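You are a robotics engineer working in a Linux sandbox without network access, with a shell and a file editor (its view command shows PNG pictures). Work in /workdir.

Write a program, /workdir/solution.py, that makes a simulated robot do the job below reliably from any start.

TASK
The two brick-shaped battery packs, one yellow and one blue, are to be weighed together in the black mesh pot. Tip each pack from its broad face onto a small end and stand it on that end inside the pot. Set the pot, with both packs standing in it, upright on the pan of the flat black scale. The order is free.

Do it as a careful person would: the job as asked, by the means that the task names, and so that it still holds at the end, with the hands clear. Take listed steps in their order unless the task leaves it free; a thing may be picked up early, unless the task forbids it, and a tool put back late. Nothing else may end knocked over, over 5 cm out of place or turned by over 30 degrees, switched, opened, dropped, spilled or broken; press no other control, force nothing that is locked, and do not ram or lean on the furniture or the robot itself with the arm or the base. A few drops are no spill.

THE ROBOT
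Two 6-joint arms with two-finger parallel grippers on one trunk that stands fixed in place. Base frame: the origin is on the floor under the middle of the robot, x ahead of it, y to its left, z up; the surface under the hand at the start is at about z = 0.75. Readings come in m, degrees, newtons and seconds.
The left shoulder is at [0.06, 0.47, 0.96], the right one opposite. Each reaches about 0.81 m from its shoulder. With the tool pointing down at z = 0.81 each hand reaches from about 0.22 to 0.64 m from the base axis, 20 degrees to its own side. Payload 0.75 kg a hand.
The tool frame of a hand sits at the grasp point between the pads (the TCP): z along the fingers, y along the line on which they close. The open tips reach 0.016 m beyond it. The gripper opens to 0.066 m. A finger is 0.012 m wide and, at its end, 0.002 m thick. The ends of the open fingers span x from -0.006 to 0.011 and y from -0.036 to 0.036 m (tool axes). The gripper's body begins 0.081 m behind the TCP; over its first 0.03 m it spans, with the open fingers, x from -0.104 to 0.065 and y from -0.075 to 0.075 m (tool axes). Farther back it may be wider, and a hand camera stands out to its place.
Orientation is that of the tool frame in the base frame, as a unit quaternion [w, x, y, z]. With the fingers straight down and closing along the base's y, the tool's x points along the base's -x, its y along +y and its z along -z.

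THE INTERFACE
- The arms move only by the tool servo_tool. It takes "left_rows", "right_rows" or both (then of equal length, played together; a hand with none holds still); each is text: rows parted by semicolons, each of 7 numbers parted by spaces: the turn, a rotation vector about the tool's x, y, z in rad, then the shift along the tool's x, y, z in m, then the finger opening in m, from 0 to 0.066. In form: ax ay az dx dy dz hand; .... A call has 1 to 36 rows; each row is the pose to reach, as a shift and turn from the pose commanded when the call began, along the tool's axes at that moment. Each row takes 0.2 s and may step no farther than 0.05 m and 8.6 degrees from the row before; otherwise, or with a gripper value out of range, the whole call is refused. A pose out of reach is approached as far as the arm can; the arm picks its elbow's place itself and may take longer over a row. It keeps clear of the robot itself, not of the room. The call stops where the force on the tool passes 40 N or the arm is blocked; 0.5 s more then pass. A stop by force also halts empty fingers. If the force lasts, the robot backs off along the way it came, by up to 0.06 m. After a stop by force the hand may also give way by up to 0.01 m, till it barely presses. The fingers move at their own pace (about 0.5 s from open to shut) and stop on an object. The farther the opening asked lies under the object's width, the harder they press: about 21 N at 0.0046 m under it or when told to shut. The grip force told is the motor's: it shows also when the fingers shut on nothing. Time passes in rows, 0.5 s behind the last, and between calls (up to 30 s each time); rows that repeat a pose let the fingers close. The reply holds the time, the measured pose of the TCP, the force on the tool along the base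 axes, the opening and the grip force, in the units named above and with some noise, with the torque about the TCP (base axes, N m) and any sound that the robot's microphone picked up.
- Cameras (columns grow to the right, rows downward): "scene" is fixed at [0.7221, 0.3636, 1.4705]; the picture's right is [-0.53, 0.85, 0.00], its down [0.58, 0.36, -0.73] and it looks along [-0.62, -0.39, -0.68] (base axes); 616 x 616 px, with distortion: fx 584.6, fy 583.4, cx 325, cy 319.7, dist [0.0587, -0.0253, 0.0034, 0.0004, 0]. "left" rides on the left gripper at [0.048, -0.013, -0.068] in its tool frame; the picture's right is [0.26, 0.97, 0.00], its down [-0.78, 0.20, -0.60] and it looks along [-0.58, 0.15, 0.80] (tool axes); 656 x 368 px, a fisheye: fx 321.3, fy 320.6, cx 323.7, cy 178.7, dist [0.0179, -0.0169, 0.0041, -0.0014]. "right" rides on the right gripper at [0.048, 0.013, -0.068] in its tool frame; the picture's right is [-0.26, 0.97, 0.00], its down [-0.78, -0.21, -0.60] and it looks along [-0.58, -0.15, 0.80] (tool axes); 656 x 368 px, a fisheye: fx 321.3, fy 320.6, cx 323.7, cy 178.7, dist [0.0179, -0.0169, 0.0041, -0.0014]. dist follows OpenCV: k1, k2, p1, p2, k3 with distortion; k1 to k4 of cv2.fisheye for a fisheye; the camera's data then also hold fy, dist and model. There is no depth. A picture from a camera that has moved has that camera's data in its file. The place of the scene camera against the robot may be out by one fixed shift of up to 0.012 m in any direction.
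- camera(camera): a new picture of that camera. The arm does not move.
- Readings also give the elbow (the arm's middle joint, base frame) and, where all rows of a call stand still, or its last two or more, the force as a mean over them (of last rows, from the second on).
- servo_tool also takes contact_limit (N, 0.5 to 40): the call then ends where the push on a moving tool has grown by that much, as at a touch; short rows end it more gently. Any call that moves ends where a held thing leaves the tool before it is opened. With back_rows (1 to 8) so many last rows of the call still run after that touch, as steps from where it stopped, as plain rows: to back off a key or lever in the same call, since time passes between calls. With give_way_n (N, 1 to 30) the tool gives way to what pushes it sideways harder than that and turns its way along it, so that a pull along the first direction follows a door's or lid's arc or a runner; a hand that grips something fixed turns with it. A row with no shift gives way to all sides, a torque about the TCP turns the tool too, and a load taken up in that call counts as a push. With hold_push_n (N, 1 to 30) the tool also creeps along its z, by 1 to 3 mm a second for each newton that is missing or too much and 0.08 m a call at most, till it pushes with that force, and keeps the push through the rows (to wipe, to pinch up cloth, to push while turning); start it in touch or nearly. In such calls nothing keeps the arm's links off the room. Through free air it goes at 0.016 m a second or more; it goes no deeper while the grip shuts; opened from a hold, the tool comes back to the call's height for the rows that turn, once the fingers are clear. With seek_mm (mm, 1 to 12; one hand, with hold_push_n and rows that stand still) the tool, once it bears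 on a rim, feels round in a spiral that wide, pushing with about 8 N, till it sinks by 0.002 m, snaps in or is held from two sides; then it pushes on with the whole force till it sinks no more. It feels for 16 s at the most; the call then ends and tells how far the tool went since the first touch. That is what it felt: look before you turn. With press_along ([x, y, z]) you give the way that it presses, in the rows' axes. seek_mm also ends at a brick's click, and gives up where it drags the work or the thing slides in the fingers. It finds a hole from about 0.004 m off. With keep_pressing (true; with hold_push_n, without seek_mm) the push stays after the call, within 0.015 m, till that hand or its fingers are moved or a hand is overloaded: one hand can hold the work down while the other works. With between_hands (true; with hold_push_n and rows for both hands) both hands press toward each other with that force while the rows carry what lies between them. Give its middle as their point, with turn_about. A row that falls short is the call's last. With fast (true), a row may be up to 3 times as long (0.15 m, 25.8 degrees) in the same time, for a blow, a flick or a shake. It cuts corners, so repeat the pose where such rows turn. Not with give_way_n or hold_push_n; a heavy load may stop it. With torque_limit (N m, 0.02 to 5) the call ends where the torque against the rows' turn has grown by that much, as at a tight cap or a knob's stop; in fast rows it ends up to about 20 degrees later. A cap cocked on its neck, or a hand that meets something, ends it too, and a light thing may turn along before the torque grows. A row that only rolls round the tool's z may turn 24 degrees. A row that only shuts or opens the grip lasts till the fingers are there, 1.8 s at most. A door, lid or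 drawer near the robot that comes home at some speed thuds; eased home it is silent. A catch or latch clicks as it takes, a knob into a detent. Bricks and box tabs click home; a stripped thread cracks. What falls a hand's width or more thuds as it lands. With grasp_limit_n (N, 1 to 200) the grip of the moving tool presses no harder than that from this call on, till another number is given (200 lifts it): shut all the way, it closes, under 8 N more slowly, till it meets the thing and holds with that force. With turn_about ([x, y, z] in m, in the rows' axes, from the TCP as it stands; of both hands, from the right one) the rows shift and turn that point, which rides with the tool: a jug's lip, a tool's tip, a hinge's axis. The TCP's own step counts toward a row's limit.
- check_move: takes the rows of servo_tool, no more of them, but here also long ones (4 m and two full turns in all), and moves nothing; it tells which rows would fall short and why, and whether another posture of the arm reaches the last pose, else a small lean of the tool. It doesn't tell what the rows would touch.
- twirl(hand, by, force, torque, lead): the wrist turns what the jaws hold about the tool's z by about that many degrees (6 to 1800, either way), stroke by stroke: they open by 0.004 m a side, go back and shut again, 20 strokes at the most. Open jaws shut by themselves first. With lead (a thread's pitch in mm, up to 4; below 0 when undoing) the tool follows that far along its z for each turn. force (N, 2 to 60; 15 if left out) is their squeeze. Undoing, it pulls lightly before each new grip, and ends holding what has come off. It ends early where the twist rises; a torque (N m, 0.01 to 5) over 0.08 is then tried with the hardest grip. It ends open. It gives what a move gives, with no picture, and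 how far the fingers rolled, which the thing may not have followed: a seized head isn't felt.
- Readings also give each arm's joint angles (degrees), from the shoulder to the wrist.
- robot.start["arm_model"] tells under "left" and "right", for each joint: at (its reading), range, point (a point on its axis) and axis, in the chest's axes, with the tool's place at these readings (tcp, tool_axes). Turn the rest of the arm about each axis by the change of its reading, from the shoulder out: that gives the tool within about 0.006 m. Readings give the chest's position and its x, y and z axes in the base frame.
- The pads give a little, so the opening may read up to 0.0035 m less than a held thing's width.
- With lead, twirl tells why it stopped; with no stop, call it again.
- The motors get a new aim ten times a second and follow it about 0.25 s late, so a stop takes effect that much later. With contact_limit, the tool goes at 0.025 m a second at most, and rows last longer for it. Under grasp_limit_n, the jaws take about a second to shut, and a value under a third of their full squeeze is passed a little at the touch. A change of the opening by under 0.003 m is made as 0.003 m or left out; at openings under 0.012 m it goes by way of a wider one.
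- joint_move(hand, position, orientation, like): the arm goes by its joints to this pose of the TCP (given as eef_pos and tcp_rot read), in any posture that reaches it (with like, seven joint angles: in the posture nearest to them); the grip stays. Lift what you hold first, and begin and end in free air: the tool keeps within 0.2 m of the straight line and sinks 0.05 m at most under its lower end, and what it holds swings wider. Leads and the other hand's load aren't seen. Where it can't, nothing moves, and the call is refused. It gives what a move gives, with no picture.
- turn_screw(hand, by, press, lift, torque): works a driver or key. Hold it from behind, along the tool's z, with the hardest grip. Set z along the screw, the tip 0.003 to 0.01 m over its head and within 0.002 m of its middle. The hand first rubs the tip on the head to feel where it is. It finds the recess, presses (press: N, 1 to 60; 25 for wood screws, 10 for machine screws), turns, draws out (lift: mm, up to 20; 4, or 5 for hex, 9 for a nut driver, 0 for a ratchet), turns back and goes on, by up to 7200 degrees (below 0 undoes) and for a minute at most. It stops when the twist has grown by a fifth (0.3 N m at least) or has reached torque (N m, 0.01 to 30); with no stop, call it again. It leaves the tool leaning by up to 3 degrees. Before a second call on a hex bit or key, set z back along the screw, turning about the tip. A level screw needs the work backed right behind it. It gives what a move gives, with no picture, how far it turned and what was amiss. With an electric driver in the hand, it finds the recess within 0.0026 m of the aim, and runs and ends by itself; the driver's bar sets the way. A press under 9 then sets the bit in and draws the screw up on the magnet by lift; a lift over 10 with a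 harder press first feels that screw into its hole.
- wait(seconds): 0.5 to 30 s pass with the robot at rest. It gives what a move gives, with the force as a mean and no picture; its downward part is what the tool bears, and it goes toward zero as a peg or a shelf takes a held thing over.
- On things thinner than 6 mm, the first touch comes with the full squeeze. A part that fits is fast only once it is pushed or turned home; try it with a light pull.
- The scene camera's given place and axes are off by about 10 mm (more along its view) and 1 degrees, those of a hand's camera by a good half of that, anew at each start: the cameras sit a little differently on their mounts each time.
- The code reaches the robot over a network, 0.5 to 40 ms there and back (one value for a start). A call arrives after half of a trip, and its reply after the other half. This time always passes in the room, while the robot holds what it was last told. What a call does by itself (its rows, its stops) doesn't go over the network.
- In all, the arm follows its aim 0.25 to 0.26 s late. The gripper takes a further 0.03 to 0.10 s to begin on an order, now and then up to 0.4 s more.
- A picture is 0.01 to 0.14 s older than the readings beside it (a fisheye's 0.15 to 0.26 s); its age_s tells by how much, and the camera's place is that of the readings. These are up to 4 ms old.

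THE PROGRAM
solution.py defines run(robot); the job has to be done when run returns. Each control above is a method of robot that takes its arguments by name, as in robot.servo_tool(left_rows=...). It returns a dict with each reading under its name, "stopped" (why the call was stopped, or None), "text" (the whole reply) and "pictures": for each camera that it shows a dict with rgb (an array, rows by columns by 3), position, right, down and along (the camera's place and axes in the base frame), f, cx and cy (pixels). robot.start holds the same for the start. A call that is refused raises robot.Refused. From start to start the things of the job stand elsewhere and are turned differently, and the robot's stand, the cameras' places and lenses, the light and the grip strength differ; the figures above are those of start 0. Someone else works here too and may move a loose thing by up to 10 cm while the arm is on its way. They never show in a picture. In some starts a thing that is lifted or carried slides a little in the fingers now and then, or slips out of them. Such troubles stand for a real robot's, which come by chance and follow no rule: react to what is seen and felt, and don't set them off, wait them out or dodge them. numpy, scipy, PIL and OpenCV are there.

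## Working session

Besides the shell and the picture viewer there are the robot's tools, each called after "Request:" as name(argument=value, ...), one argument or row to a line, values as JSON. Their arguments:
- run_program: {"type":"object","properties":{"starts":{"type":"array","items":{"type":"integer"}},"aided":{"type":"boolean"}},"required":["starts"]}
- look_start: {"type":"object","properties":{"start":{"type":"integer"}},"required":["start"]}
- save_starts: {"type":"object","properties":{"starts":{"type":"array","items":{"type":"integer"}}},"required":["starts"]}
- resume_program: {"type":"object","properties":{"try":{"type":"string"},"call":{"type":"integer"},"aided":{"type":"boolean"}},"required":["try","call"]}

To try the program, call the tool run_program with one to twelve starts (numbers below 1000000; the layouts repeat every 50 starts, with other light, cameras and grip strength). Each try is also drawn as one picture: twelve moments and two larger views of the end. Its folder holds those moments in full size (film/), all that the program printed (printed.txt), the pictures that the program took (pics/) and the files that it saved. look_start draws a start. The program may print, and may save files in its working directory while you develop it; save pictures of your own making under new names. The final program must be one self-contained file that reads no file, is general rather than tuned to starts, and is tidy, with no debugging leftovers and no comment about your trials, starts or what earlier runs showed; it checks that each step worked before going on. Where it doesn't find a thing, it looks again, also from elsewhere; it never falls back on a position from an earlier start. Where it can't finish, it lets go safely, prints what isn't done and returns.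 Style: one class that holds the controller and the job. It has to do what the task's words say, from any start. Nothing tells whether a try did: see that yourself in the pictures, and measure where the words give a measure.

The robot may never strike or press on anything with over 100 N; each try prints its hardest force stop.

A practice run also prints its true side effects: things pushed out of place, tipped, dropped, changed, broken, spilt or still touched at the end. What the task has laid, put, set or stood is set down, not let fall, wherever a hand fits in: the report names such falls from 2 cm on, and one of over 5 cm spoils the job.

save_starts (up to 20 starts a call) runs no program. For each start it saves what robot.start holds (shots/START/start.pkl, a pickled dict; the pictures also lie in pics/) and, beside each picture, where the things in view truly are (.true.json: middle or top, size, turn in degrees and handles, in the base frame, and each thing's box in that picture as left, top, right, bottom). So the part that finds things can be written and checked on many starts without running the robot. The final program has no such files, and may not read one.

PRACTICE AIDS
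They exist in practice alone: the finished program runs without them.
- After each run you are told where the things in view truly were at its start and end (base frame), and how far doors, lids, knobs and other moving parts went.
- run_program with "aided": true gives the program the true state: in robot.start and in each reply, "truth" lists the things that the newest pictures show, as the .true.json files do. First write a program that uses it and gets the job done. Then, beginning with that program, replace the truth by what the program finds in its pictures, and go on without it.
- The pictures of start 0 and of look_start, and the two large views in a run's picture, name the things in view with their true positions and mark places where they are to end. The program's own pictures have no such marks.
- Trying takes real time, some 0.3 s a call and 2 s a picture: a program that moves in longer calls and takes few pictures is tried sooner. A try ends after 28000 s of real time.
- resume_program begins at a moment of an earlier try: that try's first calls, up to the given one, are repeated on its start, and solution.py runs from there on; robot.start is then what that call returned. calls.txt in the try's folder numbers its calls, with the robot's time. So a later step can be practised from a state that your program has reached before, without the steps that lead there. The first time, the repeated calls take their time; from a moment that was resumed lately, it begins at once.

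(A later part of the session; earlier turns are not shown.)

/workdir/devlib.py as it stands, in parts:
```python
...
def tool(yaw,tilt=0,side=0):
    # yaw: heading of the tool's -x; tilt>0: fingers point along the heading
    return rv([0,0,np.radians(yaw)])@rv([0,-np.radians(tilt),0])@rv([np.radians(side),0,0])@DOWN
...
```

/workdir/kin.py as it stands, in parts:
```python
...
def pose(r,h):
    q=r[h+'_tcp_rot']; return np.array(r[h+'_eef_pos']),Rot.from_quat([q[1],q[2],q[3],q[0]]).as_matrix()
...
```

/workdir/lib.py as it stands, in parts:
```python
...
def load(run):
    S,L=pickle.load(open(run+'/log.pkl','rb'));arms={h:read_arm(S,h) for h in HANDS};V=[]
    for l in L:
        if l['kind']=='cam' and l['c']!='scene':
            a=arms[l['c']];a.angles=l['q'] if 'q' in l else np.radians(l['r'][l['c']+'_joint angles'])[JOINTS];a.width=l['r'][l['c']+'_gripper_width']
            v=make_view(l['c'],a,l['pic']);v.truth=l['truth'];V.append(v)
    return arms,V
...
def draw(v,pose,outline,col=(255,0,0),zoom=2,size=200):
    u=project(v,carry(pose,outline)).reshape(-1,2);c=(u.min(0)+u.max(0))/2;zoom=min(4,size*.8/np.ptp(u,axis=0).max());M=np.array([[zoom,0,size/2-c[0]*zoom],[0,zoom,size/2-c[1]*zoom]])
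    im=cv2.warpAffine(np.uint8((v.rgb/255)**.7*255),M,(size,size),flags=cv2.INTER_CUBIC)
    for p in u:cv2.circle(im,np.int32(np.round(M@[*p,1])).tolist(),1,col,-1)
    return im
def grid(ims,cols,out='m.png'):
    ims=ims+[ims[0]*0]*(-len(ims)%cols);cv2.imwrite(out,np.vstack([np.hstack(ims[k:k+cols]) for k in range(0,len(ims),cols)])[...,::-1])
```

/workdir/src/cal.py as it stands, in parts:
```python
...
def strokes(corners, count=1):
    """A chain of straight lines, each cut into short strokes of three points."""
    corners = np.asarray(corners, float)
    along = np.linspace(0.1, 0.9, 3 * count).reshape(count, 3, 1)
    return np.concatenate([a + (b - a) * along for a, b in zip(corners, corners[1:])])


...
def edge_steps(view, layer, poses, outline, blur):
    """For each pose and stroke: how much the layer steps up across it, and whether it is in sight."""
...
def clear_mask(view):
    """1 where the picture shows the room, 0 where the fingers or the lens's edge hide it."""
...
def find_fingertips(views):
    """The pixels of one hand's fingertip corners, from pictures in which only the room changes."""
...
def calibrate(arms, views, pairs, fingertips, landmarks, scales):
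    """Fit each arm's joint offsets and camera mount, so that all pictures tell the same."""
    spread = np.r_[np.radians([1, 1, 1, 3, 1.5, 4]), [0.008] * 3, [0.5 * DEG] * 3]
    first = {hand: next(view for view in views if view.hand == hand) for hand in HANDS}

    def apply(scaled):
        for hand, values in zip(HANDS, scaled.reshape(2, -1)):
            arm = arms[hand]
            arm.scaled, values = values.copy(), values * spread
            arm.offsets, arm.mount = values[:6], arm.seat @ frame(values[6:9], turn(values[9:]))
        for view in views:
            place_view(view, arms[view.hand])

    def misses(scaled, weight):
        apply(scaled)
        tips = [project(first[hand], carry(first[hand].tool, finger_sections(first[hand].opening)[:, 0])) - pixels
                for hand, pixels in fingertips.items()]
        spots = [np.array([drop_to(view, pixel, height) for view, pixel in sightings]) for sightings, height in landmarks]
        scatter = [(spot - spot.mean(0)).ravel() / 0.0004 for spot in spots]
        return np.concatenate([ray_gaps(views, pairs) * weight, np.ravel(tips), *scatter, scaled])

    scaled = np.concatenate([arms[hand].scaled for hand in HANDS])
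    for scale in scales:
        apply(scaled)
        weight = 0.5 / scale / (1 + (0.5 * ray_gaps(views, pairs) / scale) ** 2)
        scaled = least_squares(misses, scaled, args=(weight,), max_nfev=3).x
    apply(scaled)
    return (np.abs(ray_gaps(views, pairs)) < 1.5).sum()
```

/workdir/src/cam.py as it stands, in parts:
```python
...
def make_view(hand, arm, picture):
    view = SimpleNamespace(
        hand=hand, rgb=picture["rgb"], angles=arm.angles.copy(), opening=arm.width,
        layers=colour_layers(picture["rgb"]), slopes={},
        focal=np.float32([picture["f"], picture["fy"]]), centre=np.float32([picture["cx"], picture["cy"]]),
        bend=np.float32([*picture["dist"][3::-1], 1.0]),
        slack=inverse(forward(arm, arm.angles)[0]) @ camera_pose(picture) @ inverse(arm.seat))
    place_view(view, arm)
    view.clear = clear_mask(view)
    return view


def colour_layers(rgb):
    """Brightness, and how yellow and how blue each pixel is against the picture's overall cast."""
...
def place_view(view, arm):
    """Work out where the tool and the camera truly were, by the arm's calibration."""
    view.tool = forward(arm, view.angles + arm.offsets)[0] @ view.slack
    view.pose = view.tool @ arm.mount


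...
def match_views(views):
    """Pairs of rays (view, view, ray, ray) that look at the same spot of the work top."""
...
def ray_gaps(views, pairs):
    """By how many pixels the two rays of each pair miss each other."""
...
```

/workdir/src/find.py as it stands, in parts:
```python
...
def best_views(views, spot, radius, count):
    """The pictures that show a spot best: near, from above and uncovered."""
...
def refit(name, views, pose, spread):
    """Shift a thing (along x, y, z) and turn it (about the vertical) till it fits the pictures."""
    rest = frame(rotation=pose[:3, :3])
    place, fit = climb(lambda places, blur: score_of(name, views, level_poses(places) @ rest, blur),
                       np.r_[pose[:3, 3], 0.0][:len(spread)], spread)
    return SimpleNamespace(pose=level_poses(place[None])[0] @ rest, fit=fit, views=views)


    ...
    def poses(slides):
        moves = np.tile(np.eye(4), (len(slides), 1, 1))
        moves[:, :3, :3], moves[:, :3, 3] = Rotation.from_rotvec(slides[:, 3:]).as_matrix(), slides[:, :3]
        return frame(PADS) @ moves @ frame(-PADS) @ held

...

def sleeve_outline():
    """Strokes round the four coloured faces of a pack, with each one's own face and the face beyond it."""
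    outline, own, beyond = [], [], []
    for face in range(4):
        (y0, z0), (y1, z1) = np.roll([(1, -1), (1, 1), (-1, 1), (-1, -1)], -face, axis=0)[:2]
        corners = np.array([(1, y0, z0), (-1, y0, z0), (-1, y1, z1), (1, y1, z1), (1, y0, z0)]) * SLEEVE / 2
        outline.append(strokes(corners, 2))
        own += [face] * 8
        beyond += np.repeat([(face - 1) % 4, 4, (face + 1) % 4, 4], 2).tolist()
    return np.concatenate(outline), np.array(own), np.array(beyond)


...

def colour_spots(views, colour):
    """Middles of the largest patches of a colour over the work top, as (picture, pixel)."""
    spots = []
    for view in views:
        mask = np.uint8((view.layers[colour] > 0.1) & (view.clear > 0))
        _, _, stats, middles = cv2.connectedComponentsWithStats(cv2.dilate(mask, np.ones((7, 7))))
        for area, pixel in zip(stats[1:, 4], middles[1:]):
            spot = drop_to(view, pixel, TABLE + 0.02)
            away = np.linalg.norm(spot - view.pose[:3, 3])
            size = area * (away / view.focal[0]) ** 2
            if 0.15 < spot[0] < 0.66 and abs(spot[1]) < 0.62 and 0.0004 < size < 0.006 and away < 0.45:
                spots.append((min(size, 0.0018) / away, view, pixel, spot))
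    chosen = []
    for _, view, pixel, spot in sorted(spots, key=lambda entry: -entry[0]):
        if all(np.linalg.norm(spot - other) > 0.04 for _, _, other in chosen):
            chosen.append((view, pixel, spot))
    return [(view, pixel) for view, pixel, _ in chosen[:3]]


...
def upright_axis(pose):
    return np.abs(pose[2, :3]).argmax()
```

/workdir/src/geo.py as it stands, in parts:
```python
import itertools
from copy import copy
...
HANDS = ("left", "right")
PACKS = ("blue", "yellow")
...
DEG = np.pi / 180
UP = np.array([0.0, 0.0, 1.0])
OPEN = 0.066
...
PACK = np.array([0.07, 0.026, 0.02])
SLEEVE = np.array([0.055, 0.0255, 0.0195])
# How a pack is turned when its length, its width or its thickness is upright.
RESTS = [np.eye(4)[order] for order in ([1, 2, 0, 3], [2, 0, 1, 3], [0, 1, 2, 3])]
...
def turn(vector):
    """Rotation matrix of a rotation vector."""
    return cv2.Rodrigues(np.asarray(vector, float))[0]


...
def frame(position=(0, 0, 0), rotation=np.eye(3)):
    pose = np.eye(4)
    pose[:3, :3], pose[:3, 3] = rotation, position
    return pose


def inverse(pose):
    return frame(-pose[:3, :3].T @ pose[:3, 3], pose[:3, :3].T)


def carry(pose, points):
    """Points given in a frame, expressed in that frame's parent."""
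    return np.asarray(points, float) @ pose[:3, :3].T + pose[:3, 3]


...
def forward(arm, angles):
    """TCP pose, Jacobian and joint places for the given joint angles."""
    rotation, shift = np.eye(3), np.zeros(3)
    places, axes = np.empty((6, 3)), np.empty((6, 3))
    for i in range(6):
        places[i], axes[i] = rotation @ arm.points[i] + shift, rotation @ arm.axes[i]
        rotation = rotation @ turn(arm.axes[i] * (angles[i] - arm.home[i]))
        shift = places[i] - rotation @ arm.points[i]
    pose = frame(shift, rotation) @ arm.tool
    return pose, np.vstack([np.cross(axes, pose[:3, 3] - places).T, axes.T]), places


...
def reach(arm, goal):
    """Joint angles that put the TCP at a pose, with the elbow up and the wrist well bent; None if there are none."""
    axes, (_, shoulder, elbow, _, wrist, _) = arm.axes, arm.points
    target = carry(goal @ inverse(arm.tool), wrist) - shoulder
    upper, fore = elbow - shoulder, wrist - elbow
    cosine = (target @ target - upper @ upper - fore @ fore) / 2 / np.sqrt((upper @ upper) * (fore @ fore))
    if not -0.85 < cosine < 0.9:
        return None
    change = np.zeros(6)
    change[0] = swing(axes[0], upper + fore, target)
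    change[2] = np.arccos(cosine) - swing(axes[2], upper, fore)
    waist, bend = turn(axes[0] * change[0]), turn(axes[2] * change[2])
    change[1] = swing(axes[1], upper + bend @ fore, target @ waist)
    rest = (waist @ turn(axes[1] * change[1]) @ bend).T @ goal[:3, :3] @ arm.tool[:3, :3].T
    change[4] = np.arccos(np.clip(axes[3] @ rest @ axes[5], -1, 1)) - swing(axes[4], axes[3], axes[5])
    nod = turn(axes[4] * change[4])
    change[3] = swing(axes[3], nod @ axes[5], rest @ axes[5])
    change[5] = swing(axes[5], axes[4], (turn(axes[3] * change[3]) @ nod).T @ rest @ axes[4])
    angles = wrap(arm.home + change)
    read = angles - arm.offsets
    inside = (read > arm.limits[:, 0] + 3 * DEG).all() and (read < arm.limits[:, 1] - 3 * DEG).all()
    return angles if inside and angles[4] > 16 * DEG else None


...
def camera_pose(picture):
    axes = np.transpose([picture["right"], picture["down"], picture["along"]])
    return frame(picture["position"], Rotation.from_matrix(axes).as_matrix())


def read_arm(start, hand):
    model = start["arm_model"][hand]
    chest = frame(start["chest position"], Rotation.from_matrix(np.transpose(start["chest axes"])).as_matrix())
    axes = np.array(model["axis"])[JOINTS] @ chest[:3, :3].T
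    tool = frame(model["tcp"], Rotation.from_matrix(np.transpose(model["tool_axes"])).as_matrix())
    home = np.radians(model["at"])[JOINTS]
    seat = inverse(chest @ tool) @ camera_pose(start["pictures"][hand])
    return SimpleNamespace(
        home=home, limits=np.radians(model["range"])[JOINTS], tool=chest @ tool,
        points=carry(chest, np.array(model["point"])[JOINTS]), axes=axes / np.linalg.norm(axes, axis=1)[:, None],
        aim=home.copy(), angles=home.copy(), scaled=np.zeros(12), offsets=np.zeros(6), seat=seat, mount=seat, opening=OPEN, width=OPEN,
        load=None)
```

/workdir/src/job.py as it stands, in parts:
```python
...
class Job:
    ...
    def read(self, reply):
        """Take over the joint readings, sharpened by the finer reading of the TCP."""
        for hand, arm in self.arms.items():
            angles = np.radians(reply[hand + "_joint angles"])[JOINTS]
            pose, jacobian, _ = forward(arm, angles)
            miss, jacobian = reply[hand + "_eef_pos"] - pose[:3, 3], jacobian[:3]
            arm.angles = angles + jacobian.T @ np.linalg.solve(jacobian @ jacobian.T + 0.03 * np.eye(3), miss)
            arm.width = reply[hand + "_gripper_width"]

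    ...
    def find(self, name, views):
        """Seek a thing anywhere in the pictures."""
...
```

Request:
run_program(
  starts=[0,5,14],
  aided=true,
)

```text
start 0: the program ran to its end; ended at 135 s after 84 calls; force stops 0; side effects: none; picture: runs/014_start0/film.png
truly, at the start (base frame, m): yellow battery pack middle [0.285, -0.329, 0.76], turned -138.0 degrees; pen pot top [0.244, 0.093, 0.754], turned -154.0 degrees; blue battery pack middle [0.277, 0.327, 0.76], turned -90.0 degrees; pen pot middle [0.244, 0.093, 0.799], turned -154.0 degrees; parts scale pan top [0.368, -0.12, 0.768], turned -90.0 degrees; parts scale middle [0.35, -0.12, 0.759], turned -90.0 degrees; parts scale tare button middle [0.264, -0.175, 0.769], slid to -0.0 (shut 0.0, open 0.002); orange propeller middle [0.523, -0.023, 0.753], turned 13.0 degrees; orange propeller middle [0.505, 0.025, 0.753], turned -62.0 degrees; brushless motor middle [0.499, 0.168, 0.762], turned -70.0 degrees; brushless motor middle [0.512, 0.119, 0.762], turned -25.0 degrees; brushless motor middle [0.531, 0.074, 0.762], turned -170.0 degrees; usb stick middle [0.593, -0.005, 0.754], turned -75.0 degrees; brushless motor middle [0.549, 0.166, 0.762], turned 60.0 degrees; throttle dial middle [0.682, -0.226, 0.787], turned to 0.0 degrees (shut 0.0, open 180.0); steel parts dish middle [0.638, 0.1, 0.771], turned -90.0 degrees
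truly, at the end (base frame, m): yellow battery pack middle [0.285, -0.329, 0.76], turned -138.0 degrees; pen pot top [0.244, 0.093, 0.754], turned -154.0 degrees; blue battery pack middle [0.277, 0.327, 0.76], turned -90.0 degrees; pen pot middle [0.244, 0.093, 0.799], turned -154.0 degrees; parts scale pan top [0.368, -0.12, 0.768], turned -90.0 degrees; parts scale middle [0.35, -0.12, 0.759], turned -90.0 degrees; parts scale tare button middle [0.264, -0.175, 0.769], slid to -0.0 (shut 0.0, open 0.002); orange propeller middle [0.523, -0.023, 0.753], turned 13.0 degrees; vented cover middle [0.369, 0.67, 0.796], turned -90.0 degrees; orange propeller middle [0.505, 0.025, 0.753], turned -62.0 degrees; drone frame middle [0.365, 0.687, 0.78], turned -90.0 degrees; usb stick middle [0.593, -0.005, 0.754], turned -75.0 degrees; brushless motor middle [0.531, 0.074, 0.762], turned -170.0 degrees; keypad zero key middle [0.573, 0.447, 0.755], slid to -0.0 (shut 0.0, open 0.001); keypad point key middle [0.574, 0.419, 0.755], slid to -0.0 (shut 0.0, open 0.001); right arrow key middle [0.572, 0.481, 0.755], slid to -0.0 (shut 0.0, open 0.001)
truly, parts that move: parts scale tare button slides from 0 (shut) to 2 (open) mm: -0 at the start, -0 to -0 on the way, -0 at the end; throttle dial turns from 0 (shut) to 180 (open) degrees: 0 at the start, 0 to 0 on the way, 0 at the end; mouse menu button slides from 0 (shut) to 1 (open) mm: -0 at the start, -0 to -0 on the way, -0 at the end; keypad enter key slides from 0 (shut) to 1 (open) mm: -0 at the start, -0 to -0 on the way, -0 at the end; printer door turns from 0 (shut) to 115 (open) degrees: 0 at the start, 0 to 0 on the way, 0 at the end; keypad plus key slides from 0 (shut) to 1 (open) mm: -0 at the start, -0 to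 -0 on the way, -0 at the end; keypad point key slides from 0 (shut) to 1 (open) mm: -0 at the start, -0 to -0 on the way, -0 at the end; keypad zero key slides from 0 (shut) to 1 (open) mm: -0 at the start, -0 to -0 on the way, -0 at the end

start 5: the program ran to its end; ended at 136 s after 84 calls; force stops 0; side effects: none; picture: runs/014_start5/film.png
truly, at the start (base frame, m): yellow battery pack middle [0.327, -0.41, 0.76], turned -6.0 degrees; pen pot top [0.238, 0.074, 0.754], turned -115.0 degrees; blue battery pack middle [0.475, 0.278, 0.76], turned -151.0 degrees; pen pot middle [0.238, 0.074, 0.799], turned -115.0 degrees; parts scale pan top [0.368, -0.17, 0.768], turned -90.0 degrees; parts scale middle [0.35, -0.17, 0.759], turned -90.0 degrees; parts scale tare button middle [0.264, -0.225, 0.769], slid to -0.0 (shut 0.0, open 0.002); brushless motor middle [0.499, 0.118, 0.762], turned -70.0 degrees; brushless motor middle [0.512, 0.069, 0.762], turned -25.0 degrees; orange propeller middle [0.523, -0.073, 0.753], turned 13.0 degrees; orange propeller middle [0.505, -0.025, 0.753], turned -62.0 degrees; brushless motor middle [0.531, 0.024, 0.762], turned -170.0 degrees; brushless motor middle [0.549, 0.116, 0.762], turned 60.0 degrees; throttle dial middle [0.682, -0.276, 0.787], turned to 0.0 degrees (shut 0.0, open 180.0); usb stick middle [0.593, -0.055, 0.754], turned -75.0 degrees; alcohol spray trigger middle [0.754, -0.065, 0.93], turned to -0.0 degrees (shut 0.0, open 20.0)
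truly, at the end (base frame, m): yellow battery pack middle [0.327, -0.41, 0.76], turned -6.0 degrees; pen pot top [0.238, 0.074, 0.754], turned -115.0 degrees; pen pot middle [0.238, 0.074, 0.799], turned -115.0 degrees; parts scale pan top [0.368, -0.17, 0.768], turned -90.0 degrees; parts scale middle [0.35, -0.17, 0.759], turned -90.0 degrees; parts scale tare button middle [0.264, -0.225, 0.769], slid to -0.0 (shut 0.0, open 0.002); vented cover middle [0.369, 0.62, 0.796], turned -90.0 degrees; orange propeller middle [0.523, -0.073, 0.753], turned 13.0 degrees; drone frame middle [0.365, 0.637, 0.78], turned -90.0 degrees; orange propeller middle [0.505, -0.025, 0.753], turned -62.0 degrees; brushless motor middle [0.531, 0.024, 0.762], turned -170.0 degrees; usb stick middle [0.593, -0.055, 0.754], turned -75.0 degrees; brushless motor middle [0.512, 0.069, 0.762], turned -25.0 degrees; down arrow key middle [0.571, 0.45, 0.755], slid to -0.0 (shut 0.0, open 0.001); left arrow key middle [0.57, 0.468, 0.755], slid to -0.0 (shut 0.0, open 0.001); right arrow key middle [0.572, 0.431, 0.755], slid to -0.0 (shut 0.0, open 0.001)
truly, parts that move: parts scale tare button slides from 0 (shut) to 2 (open) mm: -0 at the start, -0 to -0 on the way, -0 at the end; throttle dial turns from 0 (shut) to 180 (open) degrees: 0 at the start, 0 to 0 on the way, 0 at the end; alcohol spray trigger turns from 0 (shut) to 20 (open) degrees: -0 at the start, -0 to -0 on the way, -0 at the end; keypad enter key slides from 0 (shut) to 1 (open) mm: -0 at the start, -0 to -0 on the way, -0 at the end; keypad point key slides from 0 (shut) to 1 (open) mm: -0 at the start, -0 to -0 on the way, -0 at the end; mouse menu button slides from 0 (shut) to 1 (open) mm: -0 at the start,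 -0 to -0 on the way, -0 at the end; mouse main button slides from 0 (shut) to 1 (open) mm: -0 at the start, -0 to -0 on the way, -0 at the end; printer door turns from 0 (shut) to 115 (open) degrees: 0 at the start, 0 to 0 on the way, 0 at the end

start 14: the program ran to its end; ended at 134 s after 84 calls; force stops 0; side effects: none; picture: runs/014_start14/film.png
truly, at the start (base frame, m): yellow battery pack middle [0.298, -0.255, 0.76], turned 57.0 degrees; pen pot top [0.456, 0.163, 0.754], turned 89.0 degrees; blue battery pack middle [0.276, 0.231, 0.76], turned -160.0 degrees; pen pot middle [0.456, 0.163, 0.799], turned 89.0 degrees; parts scale pan top [0.418, -0.07, 0.768], turned -90.0 degrees; parts scale tare button middle [0.314, -0.125, 0.769], slid to -0.0 (shut 0.0, open 0.002); parts scale middle [0.4, -0.07, 0.759], turned -90.0 degrees; brushless motor middle [0.549, 0.218, 0.762], turned -70.0 degrees; brushless motor middle [0.562, 0.169, 0.762], turned -25.0 degrees; brushless motor middle [0.599, 0.216, 0.762], turned 60.0 degrees; brushless motor middle [0.581, 0.124, 0.762], turned -170.0 degrees; orange propeller middle [0.555, 0.075, 0.753], turned -62.0 degrees; orange propeller middle [0.573, 0.027, 0.753], turned 13.0 degrees; steel parts dish middle [0.688, 0.15, 0.771], turned -90.0 degrees; insulating tape middle [0.682, 0.325, 0.759], turned -90.0 degrees; wireless mouse middle [0.664, 0.407, 0.765], turned -87.0 degrees
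truly, at the end (base frame, m): yellow battery pack middle [0.298, -0.255, 0.76], turned 57.0 degrees; pen pot top [0.456, 0.163, 0.754], turned 89.0 degrees; blue battery pack middle [0.276, 0.231, 0.76], turned -160.0 degrees; pen pot middle [0.456, 0.163, 0.799], turned 89.0 degrees; parts scale pan top [0.418, -0.07, 0.768], turned -90.0 degrees; parts scale tare button middle [0.314, -0.125, 0.769], slid to -0.0 (shut 0.0, open 0.002); parts scale middle [0.4, -0.07, 0.759], turned -90.0 degrees; vented cover middle [0.419, 0.72, 0.796], turned -90.0 degrees; orange propeller middle [0.573, 0.027, 0.753], turned 13.0 degrees; drone frame middle [0.415, 0.737, 0.78], turned -90.0 degrees; orange propeller middle [0.555, 0.075, 0.753], turned -62.0 degrees; keypad point key middle [0.624, 0.469, 0.755], slid to -0.0 (shut 0.0, open 0.001); keypad zero key middle [0.623, 0.497, 0.755], slid to -0.0 (shut 0.0, open 0.001); usb stick middle [0.643, 0.045, 0.754], turned -75.0 degrees; right arrow key middle [0.622, 0.531, 0.755], slid to -0.0 (shut 0.0, open 0.001); keypad enter key middle [0.634, 0.451, 0.756], slid to -0.0 (shut 0.0, open 0.001)
truly, parts that move: parts scale tare button slides from 0 (shut) to 2 (open) mm: -0 at the start, -0 to -0 on the way, -0 at the end; printer door turns from 0 (shut) to 115 (open) degrees: 0 at the start, 0 to 0 on the way, 0 at the end; throttle dial turns from 0 (shut) to 180 (open) degrees: 0 at the start, 0 to 0 on the way, 0 at the end; keypad enter key slides from 0 (shut) to 1 (open) mm: -0 at the start, -0 to -0 on the way, -0 at the end; keypad point key slides from 0 (shut) to 1 (open) mm: -0 at the start, -0 to -0 on the way, -0 at the end; keypad zero key slides from 0 (shut) to 1 (open) mm: -0 at the start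, -0 to -0 on the way, -0 at the end; right arrow key slides from 0 (shut) to 1 (open) mm: -0 at the start, -0 to -0 on the way, -0 at the end; mouse menu button slides from 0 (shut) to 1 (open) mm: -0 at the start, -0 to -0 on the way, -0 at the end
```

```bash
cd /workdir && cat >> lib.py <<'E'

def revive(V):
    for v in V:v.layers=colour_layers(v.rgb);v.slopes={};v.clear=clear_mask(v)
    return V
FULL={'pot':'pen pot','scale':'parts scale','blue':'blue battery pack','yellow':'yellow battery pack'}
def true_pose(v,name):
    for t in v.truth or []:
        if t['name']==FULL[name] and 'centre' in t:
            c=np.array(t['centre'])
            if name=='pot':return frame(c-UP*.049)
            if name=='scale':return frame(c+UP*.009,turn(UP*(t['yaw']+90)*DEG))
            if t['tilt']<10:return frame(c,turn(UP*t['yaw']*DEG))
            return frame(c)@RESTS[0]
E
cat > e2.py <<'E'
exec(open('lib.py').read())
for run in sys.argv[1:]:
    arms,V,T,M,C=pickle.load(open(f'runs/{run}/job.pkl','rb'));revive(V)
    tips={h:find_fingertips([v for v in V if v.hand==h]) for h in HANDS};t=time.time();P=match_views(V);t1=time.time()
    n=calibrate(arms,V,P,tips,[],(20,8,3,1.5,1,.7));t2=time.time()
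    for v in V:v.clear=clear_mask(v)
    g=ray_gaps(V,P);hand=np.array([v.hand=='left' for v in V])
    print(run,n,'%.0f %.0f s'%(t1-t,t2-t1),[(nm,int(m.sum()),round(float(np.median(np.abs(g[m]))),2)) for nm,m in (('LL',hand[P[0]]&hand[P[1]]),('RR',~hand[P[0]]&~hand[P[1]]),('LR',hand[P[0]]!=hand[P[1]]))])
    for h,a in arms.items():print('  ',h,a.offsets/DEG,a.scaled[6:9]*8,a.scaled[9:]*.5)
    for name in FULL:
        tp=next(p for p in (true_pose(v,name) for v in V) if p is not None)
        for h in HANDS:
            near=best_views([v for v in V if v.hand==h],tp[:3,3],.03,4)
            if near and np.linalg.norm(near[0].pose[:3,3]-tp[:3,3])<.36:
                r=refit(name,near,tp,[.008,.008,.008,.05]);print('   ',name,h,(r.pose[:3,3]-tp[:3,3])*1000,round(r.fit,2))
    for v in V:v.layers=v.clear=None;v.slopes={}
    pickle.dump((arms,V,P,tips),open(f'runs/{run}/cal.pkl','wb'))
E
python e2.py 014_start0 014_start5 014_start14
```

```text
014_start0 6034 7 4 s [('LL', 3314, 0.28), ('RR', 3053, 0.3), ('LR', 701, 0.54)]
   left [-1.38  0.16  0.37  3.06 -0.75  3.99] [-3.15  0.55 14.74] [0.21 0.12 0.04]
   right [-1.37  0.33 -0.2   4.05 -0.66 -6.85] [  4.59   1.8  -10.16] [-0.41  0.16  0.01]
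    pot left [ 2.81 -0.76  0.16] 0.77
    pot right [ 5.39  2.96 -5.54] 0.77
    scale left [ 4.51  1.46 -1.72] 0.81
    scale right [ 4.01  1.27 -2.96] 0.78
    blue left [ 0.23 -0.79 -0.99] 0.64
    yellow right [ 3.37  1.24 -0.24] 0.31
014_start5 7802 7 4 s [('LL', 5604, 0.24), ('RR', 2780, 0.33), ('LR', 618, 0.5)]
   left [ 2.2   0.66 -0.56 -4.97 -0.54  5.  ] [ 5.14 -3.34 -8.16] [-0.18  0.34  0.05]
   right [-1.25  0.02  0.14  2.35  1.46  1.94] [  3.28  -2.58 -12.1 ] [ 0.03 -0.22 -0.06]
    pot left [-0.38  0.8   2.88] 0.76
    pot right [ 1.41 -0.25  1.42] 0.81
    scale left [-4.02  1.05  0.75] 0.78
    scale right [-2.74 -1.21 -0.74] 0.78
    blue left [ 1.16 -1.67 -0.48] 0.71
    yellow right [-5.86 -0.69  0.96] 0.67
014_start14 7746 8 5 s [('LL', 3459, 0.25), ('RR', 3680, 0.23), ('LR', 1467, 0.27)]
   left [-0.13 -0.2   0.28 -1.45  0.01  0.76] [-2.15 -0.5  -3.07] [ 0.52 -0.02  0.06]
   right [ 0.32 -0.06  0.05  1.15 -2.19  6.25] [ 4.79 -6.53  0.58] [ 0.18  0.07 -0.01]
    pot left [2.48 5.61 1.92] 0.68
    pot right [1.1  5.2  2.03] 0.73
    scale left [ 3.68  4.83 -0.05] 0.77
    scale right [ 3.91  4.85 -0.01] 0.74
    blue left [0.66 4.21 1.  ] 0.66
    yellow right [5.98 4.39 0.89] 0.69
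```

```bash
cd /workdir && cat > e3.py <<'E'
exec(open('lib.py').read())
from copy import deepcopy
def torques(arm,q):
    pose,J,pl=forward(arm,q);ax=J[3:].T
    ms=[(1,(pl[1]+pl[2])/2,.8),(2,(pl[2]+pl[4])/2,.7),(5,carry(pose,(0,0,-.12)),.9)]
    return np.array([sum(m*np.cross(c-pl[j],-UP*9.8)@ax[j] for k,c,m in ms if k>=j) for j in range(6)])
G={'base':[.003]*3,'tilt':[.3*DEG]*2,'link':[.002]*9,'comp':list(np.radians([.2,.3,1,1])),'gain':[.005]*6,'cam':[.005,1,1]}
def fit(groups):
    sp=np.r_[np.radians([1,1,1,3,1.5,4]),[.008]*3,[.5*DEG]*3,sum((G[g] for g in groups),[])]
    def split(p):
        d={g:np.zeros(len(G[g])) for g in G};i=12
        for g in groups:d[g]=p[i:i+len(G[g])];i+=len(G[g])
        return d
    cache={}
    def ap(x):
        Q=list(P)
        for h,p in zip(HANDS,x.reshape(2,-1)*sp):
            if cache.get(h)==p.tobytes():continue
            cache[h]=p.tobytes();d=split(p);a=deepcopy(arms[h]);mt=a.seat@frame(p[6:9],turn(p[9:12]))
            L=d['link'].reshape(3,3);a.points[1:]+=L[0];a.points[2:]+=L[1];a.points[3:]+=L[2];a.tool[:3,3]+=L.sum(0)
            B=frame(a.points[0]+d['base'],turn([*d['tilt'],0]))@frame(-a.points[0])
            for v in V:
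                if v.hand==h:v.tool=B@forward(a,v.angles+p[:6]+np.r_[0,d['comp'],0]*(v.tq-[0,5.8,3.4,0,0,0])+d['gain']*(v.angles-np.radians([35,15,95,0,80,0])))[0]@v.slack;v.pose=v.tool@mt
        if 'cam' in groups:
            c=np.array([split(p)['cam'] for p in x.reshape(2,-1)*sp])
            for k in(0,1):
                cc=c[1-hand[P[k]].astype(int)];r=P[2+k];ang=np.arccos(r[:,2:]);fl=r[:,:2]/np.sin(ang)*ang*(1+cc[:,:1])+cc[:,1:]/321;ang=np.linalg.norm(fl,axis=1,keepdims=True);Q[2+k]=np.c_[fl/ang*np.sin(ang),np.cos(ang)]
        return Q
    x0=np.concatenate([np.r_[arms[h].scaled,np.zeros(len(sp)-12)] for h in HANDS]);x=x0.copy()
    def f(x,w):return np.r_[ray_gaps(V,ap(x))*w,x,(x-x0).reshape(2,-1)[:,6:9].ravel()*8]
    for s in(1.5,.7,.7):
        w=.5/s/(1+(.5*ray_gaps(V,ap(x))/s)**2);x=least_squares(f,x,args=(w,),max_nfev=3).x
    g=np.abs(ray_gaps(V,ap(x)));lr=hand[P[0]]!=hand[P[1]];print(groups,'cost %.0f'%np.log1p((g/.7)**2).sum(),'same %.3f cross %.3f'%(np.median(g[~lr]),np.median(g[lr])),*[np.concatenate([split(p)[g]/G[g] for g in groups]).round(1) for p in x.reshape(2,-1)*sp if groups],flush=True)
for run in sys.argv[1:]:
    arms,V,P,tips=pickle.load(open(f'runs/{run}/cal.pkl','rb'));hand=np.array([v.hand=='left' for v in V]);print(run)
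    for v in V:v.tq=torques(arms[v.hand],v.angles)
    for g in([],['base'],['tilt'],['link'],['comp'],['gain'],['cam']):fit(g)
E
time python e3.py 014_start0 014_start5 014_start14
```

```text
014_start0
[] cost 6492 same 0.276 cross 0.491
['base'] cost 6408 same 0.277 cross 0.350 [ 0.   0.8 -0.3] [-0.  -0.8  0.3]
['tilt'] cost 6482 same 0.276 cross 0.467 [ 0.5 -0.2] [-0.2  0.2]
['link'] cost 6381 same 0.270 cross 0.351 [-0.6  0.5 -0.5 -0.4  0.2 -0.6 -0.4  0.3 -0.1] [-0.2 -0.1  0.5 -0.3 -0.2 -0.7 -0.4 -0.4  0.1]
['comp'] cost 6464 same 0.276 cross 0.446 [ 0.2 -0.1  0.1  0. ] [ 0.1 -0.  -0.1 -0.1]
['gain'] cost 6443 same 0.275 cross 0.412 [ 0.   0.5 -0.3 -0.1 -0.1 -0. ] [ 0.3  0.3 -0.2  0.1 -0.1 -0. ]
['cam'] cost 6471 same 0.274 cross 0.478 [-0.1  0.   0.2] [-0.3  0.4 -0.6]
014_start5
[] cost 7496 same 0.252 cross 0.507
['base'] cost 7444 same 0.245 cross 0.438 [-0.6  0.1 -0.9] [ 0.6 -0.1  0.9]
['tilt'] cost 7445 same 0.244 cross 0.469 [1.  0.2] [ 0.8 -0.2]
['link'] cost 7410 same 0.239 cross 0.463 [-0.2  0.  -1.2  0.  -0.3 -0.2  0.  -0.2 -0. ] [-0.5 -0.3  1.2 -0.1 -0.1 -0.4  0.   0.  -0.4]
['comp'] cost 7434 same 0.243 cross 0.471 [ 0.  -0.1  0.1  0. ] [ 0.1 -0.4 -0.1 -0. ]
['gain'] cost 7449 same 0.245 cross 0.469 [-0.  -0.   0.  -0.2  0.   0. ] [ 0.   0.8  0.1 -0.  -0.1 -0. ]
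['cam'] cost 7485 same 0.249 cross 0.495 [-0.2 -0.1 -0.4] [0.  0.3 0.1]
014_start14
[] cost 5540 same 0.230 cross 0.273
['base'] cost 5538 same 0.230 cross 0.263 [ 0.1 -0.   0.2] [-0.1  0.  -0.2]
['tilt'] cost 5518 same 0.226 cross 0.255 [0.1 0.4] [-0.3 -0.4]
['link'] cost 5518 same 0.227 cross 0.254 [-0.   0.2  0.1 -0.   0.2 -0.1  0.2  0.  -0. ] [ 0.1  0.2 -0.1 -0.1 -0.   0.1  0.1  0.2  0.2]
['comp'] cost 5515 same 0.227 cross 0.254 [ 0.  -0.1  0.1  0.1] [-0.1 -0.   0.  -0.1]
['gain'] cost 5508 same 0.224 cross 0.261 [-0.2 -0.  -0.1 -0.1 -0.1 -0.1] [ 0.1 -0.1  0.1 -0.1  0.2  0.1]
['cam'] cost 5519 same 0.226 cross 0.273 [-0.2  0.5 -0.1] [-0.1  0.7 -0. ]
real	0m38.682s
user	0m50.200s
sys	0m0.712s
```

```bash
cd /workdir && cat > e4.py <<'E'
exec(open('lib.py').read())
arms,V,T,M,C=pickle.load(open('runs/013_start0/job.pkl','rb'));ims=[];lay=[]
for tag,name,pose,fit,ns in T:
    if name in PACKS and tag in('confirm','held') and ns[0] in(88,97,103,107,136,146,148,155,161,192,198,212,214,218):
        v=revive([next(v for v in V if v.n==ns[0])])[0];im=draw(v,pose,sleeve_outline()[0][:,:1],size=186);cv2.putText(im,'%d %.2f'%(v.n,fit),(2,12),0,.45,(0,255,0));ims.append(im)
        v.rgb=np.repeat(np.uint8(v.layers[name]*630)[...,None],3,2);lay.append(draw(v,pose,sleeve_outline()[0][:,:1],size=186))
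grid(ims[:7]+lay[:7]+ims[7:]+lay[7:],7)
E
python e4.py
```

```text
(no output)
```

View /workdir/m.png

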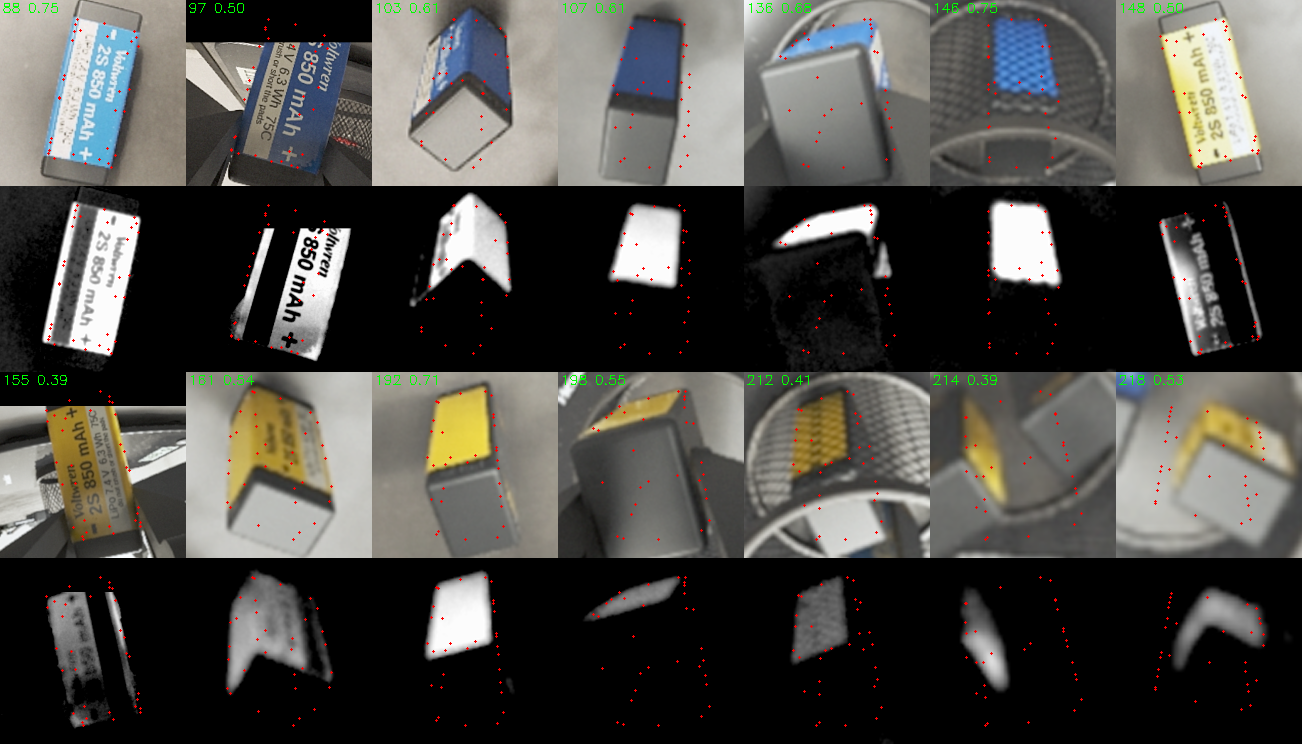

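```bash
cd /workdir && cp -r src src_v1 && python - <<'E'
f=open('src/find.py').read()
a=f.index('def sleeve_outline'); b=f.index('def colour_spots')
f=f[:a]+'''@functools.cache
def pack_outline():
    """Strokes round a pack's faces, each with its own face and the face beyond it; the sleeve's come first.

    Faces 0 to 3 are the long ones, 4 and 5 the small ends.
    """
    (end, width, thickness), sleeve, caps = PACK / 2 - 0.0003, [], []
    for face in range(4):
        a, b = np.roll([(1, -1), (1, 1), (-1, 1), (-1, -1)], -face, axis=0)[:2] * [width, thickness]
        sides = [(face - 1) % 4, (face + 1) % 4]
        for way, (first, second), small in ((1, (a, b), 4), (-1, (b, a), 5)):
            inner, outer, side = way * SLEEVE / 2, way * end, sides[way < 0]
            sleeve += [([(inner, *first), (-inner, *first)], 3, face, side), ([(inner, *second), (inner, *first)], 2, face, face)]
            caps += [([(x, *first), (x + end - SLEEVE / 2, *first)], 1, face, side) for x in (-end, SLEEVE / 2)]
            caps += [([(outer, *first), (outer, *second)], 2, *faces) for faces in ((face, small), (small, face))]
    parts = [(stroke, own, beyond) for corners, count, own, beyond in sleeve + caps for stroke in strokes(corners, count)]
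    return [np.array(column) for column in zip(*parts)]


def pack_score(views, colour, poses, blur):
    """The share of a pack's visible edges at which the brightness changes or the sleeve's colour ends."""
    outline, own, beyond = pack_outline()
    normals, along = np.array([[0, 1, 0], [0, 0, 1], [0, -1, 0], [0, 0, -1], [1, 0, 0], [-1, 0, 0]]), outline[:, 2] - outline[:, 0]
    total = weight = 0
    for view in views:
        eye = np.einsum("nji,nj->ni", poses[:, :3, :3], view.pose[:3, 3] - poses[:, :3, 3])
        distance = np.linalg.norm(eye, axis=1, keepdims=True)
        facing = np.clip(8 * (eye @ normals.T - np.abs(normals) @ PACK / 2) / distance, 0, 1)
        crease = facing[:, beyond] * (own != beyond)
        shown = facing[:, own] * (1 - 0.75 * crease) * np.sqrt((along ** 2).sum(1) - (eye / distance @ along.T) ** 2 + 1e-12)
        shade, seen = edge_steps(view, "shade", poses, outline, blur)
        match = np.abs(shade) / (np.abs(shade) + K1)
        tint = edge_steps(view, colour, poses, outline[:40], blur)[0] * (1 - crease[:, :40])
        match[:, :40] = K3 * match[:, :40] + K4 * tint / (np.abs(tint) + K2) + K5 * crease[:, :40] * match[:, :40]
        total = total + (shown * seen * (match - 0.3)).sum(1) / shown.sum(1)
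        weight = weight + (shown * seen).sum(1) / shown.sum(1)
    return total / max(np.median(weight), 0.6) + 0.3


K1, K2, K3, K4, K5 = 0.12, 0.06, 0.5, 0.6, 0.5
'''+f[b:]
open('src/find.py','w').write(f)
g=open('src/geo.py').read()
g=g.replace("SLEEVE = np.array([0.055, 0.0255, 0.0195])","SLEEVE = 0.055").replace("import itertools","import functools\nimport itertools")
g=g.replace("offsets=np.zeros(6), seat=seat, mount=seat, opening=OPEN, width=OPEN,\n        load=None)","offsets=np.zeros(6), shift=np.zeros(3),\n        seat=seat, mount=seat, opening=OPEN, width=OPEN, load=None)").replace("scaled=np.zeros(12)","scaled=np.zeros(15)")
g=g.replace("    pose = frame(shift, rotation) @ arm.tool\n    return pose, np.vstack([np.cross(axes, pose[:3, 3] - places).T, axes.T]), places","    pose, places = frame(shift + arm.shift, rotation) @ arm.tool, places + arm.shift\n    return pose, np.vstack([np.cross(axes, pose[:3, 3] - places).T, axes.T]), places")
g=g.replace("target = carry(goal @ inverse(arm.tool), wrist) - shoulder","target = carry(goal @ inverse(arm.tool), wrist) - shoulder - arm.shift")
open('src/geo.py','w').write(g)
c=open('src/cam.py').read()
c=c.replace("slack=inverse(forward(arm, arm.angles)[0]) @ camera_pose(picture) @ inverse(arm.seat))","slack=inverse(forward(arm, arm.angles)[0]) @ frame(arm.shift) @ camera_pose(picture) @ inverse(arm.seat))")
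open('src/cam.py','w').write(c)
c=open('src/cal.py').read()
c=c.replace("[0.008] * 3, [0.5 * DEG] * 3]","[0.008] * 3, [0.5 * DEG] * 3, [0.002] * 3]")
c=c.replace("arm.offsets, arm.mount = values[:6], arm.seat @ frame(values[6:9], turn(values[9:]))","arm.offsets, arm.shift = values[:6], values[12:]\n            arm.mount = arm.seat @ frame(values[6:9], turn(values[9:12]))")
c=c.replace("Fit each arm's joint offsets and camera mount,","Fit each arm's joint offsets, camera mount and place,")
open('src/cal.py','w').write(c)
s=open('src/job.py').read()
s=s.replace('reply[hand + "_eef_pos"] - pose[:3, 3], jacobian[:3]','reply[hand + "_eef_pos"] + arm.shift - pose[:3, 3], jacobian[:3]')
open('src/job.py','w').write(s)
E
cat >> lib.py <<'E'
def upgrade(arms):
    for a in arms.values():
        if not hasattr(a,'shift'):a.shift=np.zeros(3);a.scaled=np.r_[a.scaled,0,0,0]
    return arms
def drawpack(v,pose,size=186):
    o,own,_=pack_outline();eye=carry(inverse(pose),v.pose[:3,3]);N=np.array([[0,1,0],[0,0,1],[0,-1,0],[0,0,-1],[1,0,0],[-1,0,0]])
    return draw(v,pose,o[(N@eye-np.abs(N)@PACK/2>0)[own]][:,1:2],size=size)
E
cat > e5.py <<'E'
exec(open('lib.py').read())
arms,V,T,M,C=pickle.load(open('runs/013_start0/job.pkl','rb'));upgrade(arms);ims=[]
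V2,P=pickle.load(open('runs/013_start0/pairs.pkl','rb'))
tips={h:find_fingertips(revive([v for v in V2[:24] if v.hand==h])) for h in HANDS};calibrate(arms,V2,P,tips,[],(8,3,1.5,1,.7))
for h,a in arms.items():print('  ',h,a.offsets/DEG,a.scaled[6:9]*8,a.shift*1000)
for v in V:place_view(v,arms[v.hand])
pickle.dump((arms,V,T),open('runs/013_start0/recal.pkl','wb'))
E
python e5.py
cat > e4.py <<'E'
exec(open('lib.py').read())
arms,V,T=pickle.load(open('runs/013_start0/recal.pkl','rb'));ims=[];done=set()
for tag,name,pose,fit,ns in T:
    if name in PACKS and tag in('confirm','held') and ns[0] not in done and ns[0]<220:
        done.add(ns[0]);v=revive([next(v for v in V if v.n==ns[0])])[0];tp=true_pose(v,name)
        if tp is None:continue
        p=frame(tp[:3,3]+[.003,0,0],pose[:3,:3] if tag=='confirm' or upright_axis(pose)==0 else tp[:3,:3]);t=time.time()
        r=refit(name,[v],p,[.008,.008,.003,.25]);print(v.n,tag,name,v.hand,(r.pose[:3,3]-tp[:3,3])*1000,'%.2f was %.2f'%(r.fit,fit),'%.2fs'%(time.time()-t))
        im=drawpack(v,r.pose,162);cv2.putText(im,'%d %.2f'%(v.n,r.fit),(2,12),0,.45,(0,255,0));ims.append(im)
grid(ims,8)
E
python e4.py
```

```text
   left [-1.16  0.23  0.25  3.1  -0.75  3.99] [-3.26  0.49 14.83] [-0.02  1.47  0.67]
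   right [-1.23  0.17 -0.2   4.06 -0.58 -6.76] [  4.73   2.27 -10.34] [ 0.02 -1.47 -0.67]
88 confirm blue left [ 0.59 -0.83 -1.84] 0.74 was 0.75 0.11s
97 held blue left [ 2.35 -1.21 -2.69] 0.55 was 0.50 0.11s
103 confirm blue left [ 1.22 -0.8  -2.07] 0.74 was 0.61 0.10s
107 confirm blue right [ 2.72  1.37 -5.68] 0.82 was 0.61 0.11s
111 confirm blue left [ 1.67 -1.7  -3.04] 0.76 was 0.71 0.10s
115 confirm blue right [ 2.76  0.45 -4.99] 0.66 was 0.63 0.11s
119 confirm blue left [ 2.04 -1.68 -3.81] 0.75 was 0.70 0.10s
122 confirm blue right [ 1.45  2.5  -8.81] 0.68 was 0.62 0.09s
125 confirm blue left [ 1.99 -2.18 -4.21] 0.75 was 0.69 0.09s
128 confirm blue right [ 2.19  1.99 -3.92] 0.81 was 0.65 0.10s
136 held blue right [ 3.74  2.63 -5.21] 0.67 was 0.68 0.11s
146 confirm blue right [1.27 3.71 0.96] 0.63 was 0.75 0.12s
148 confirm yellow right [3.28 3.38 5.33] 0.63 was 0.50 0.12s
155 held yellow right [ 1.48  2.12 -3.61] 0.54 was 0.39 0.13s
161 confirm yellow right [ 3.59  0.57 -2.69] 0.72 was 0.54 0.12s
164 confirm yellow right [ 4.45  1.17 -3.49] 0.35 was 0.16 0.12s
166 confirm yellow right [ 0.87 -1.7   2.73] 0.38 was 0.18 0.11s
168 confirm yellow right [ 2.94 -0.86 -8.28] 0.54 was 0.66 0.10s
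170 confirm yellow right [ 5.24 -1.75 -7.13] 0.37 was 0.16 0.13s
172 confirm yellow right [ 2.19 -3.11  0.38] 0.39 was 0.17 0.12s
174 confirm yellow right [  3.74   0.29 -13.23] 0.54 was 0.64 0.11s
176 confirm yellow right [ 4.85  0.55 -3.83] 0.34 was 0.15 0.11s
178 confirm yellow right [-2.2   3.79 -0.8 ] 0.46 was 0.29 0.12s
180 confirm yellow right [ 2.59 -2.43 -5.43] 0.49 was 0.54 0.10s
182 confirm yellow right [ 1.75  2.03 -9.26] 0.58 was 0.39 0.10s
185 confirm yellow right [  4.45   2.23 -14.17] 0.55 was 0.58 0.11s
188 confirm yellow right [ 3.83 -3.78  1.7 ] 0.52 was 0.44 0.12s
190 confirm yellow right [ 3.82  0.38 -2.08] 0.75 was 0.61 0.12s
192 confirm yellow right [ 4.5   0.7  -5.09] 0.68 was 0.71 0.11s
198 held yellow right [ 5.    4.32 -8.21] 0.65 was 0.55 0.13s
212 confirm yellow right [ 3.61  1.34 -2.54] 0.59 was 0.41 0.13s
214 confirm yellow right [ 4.32  2.28 -8.02] 0.55 was 0.39 0.11s
216 confirm yellow right [0.28 7.25 2.98] 0.53 was 0.41 0.12s
218 confirm yellow right [ 2.48  3.29 -1.76] 0.62 was 0.53 0.13s
```

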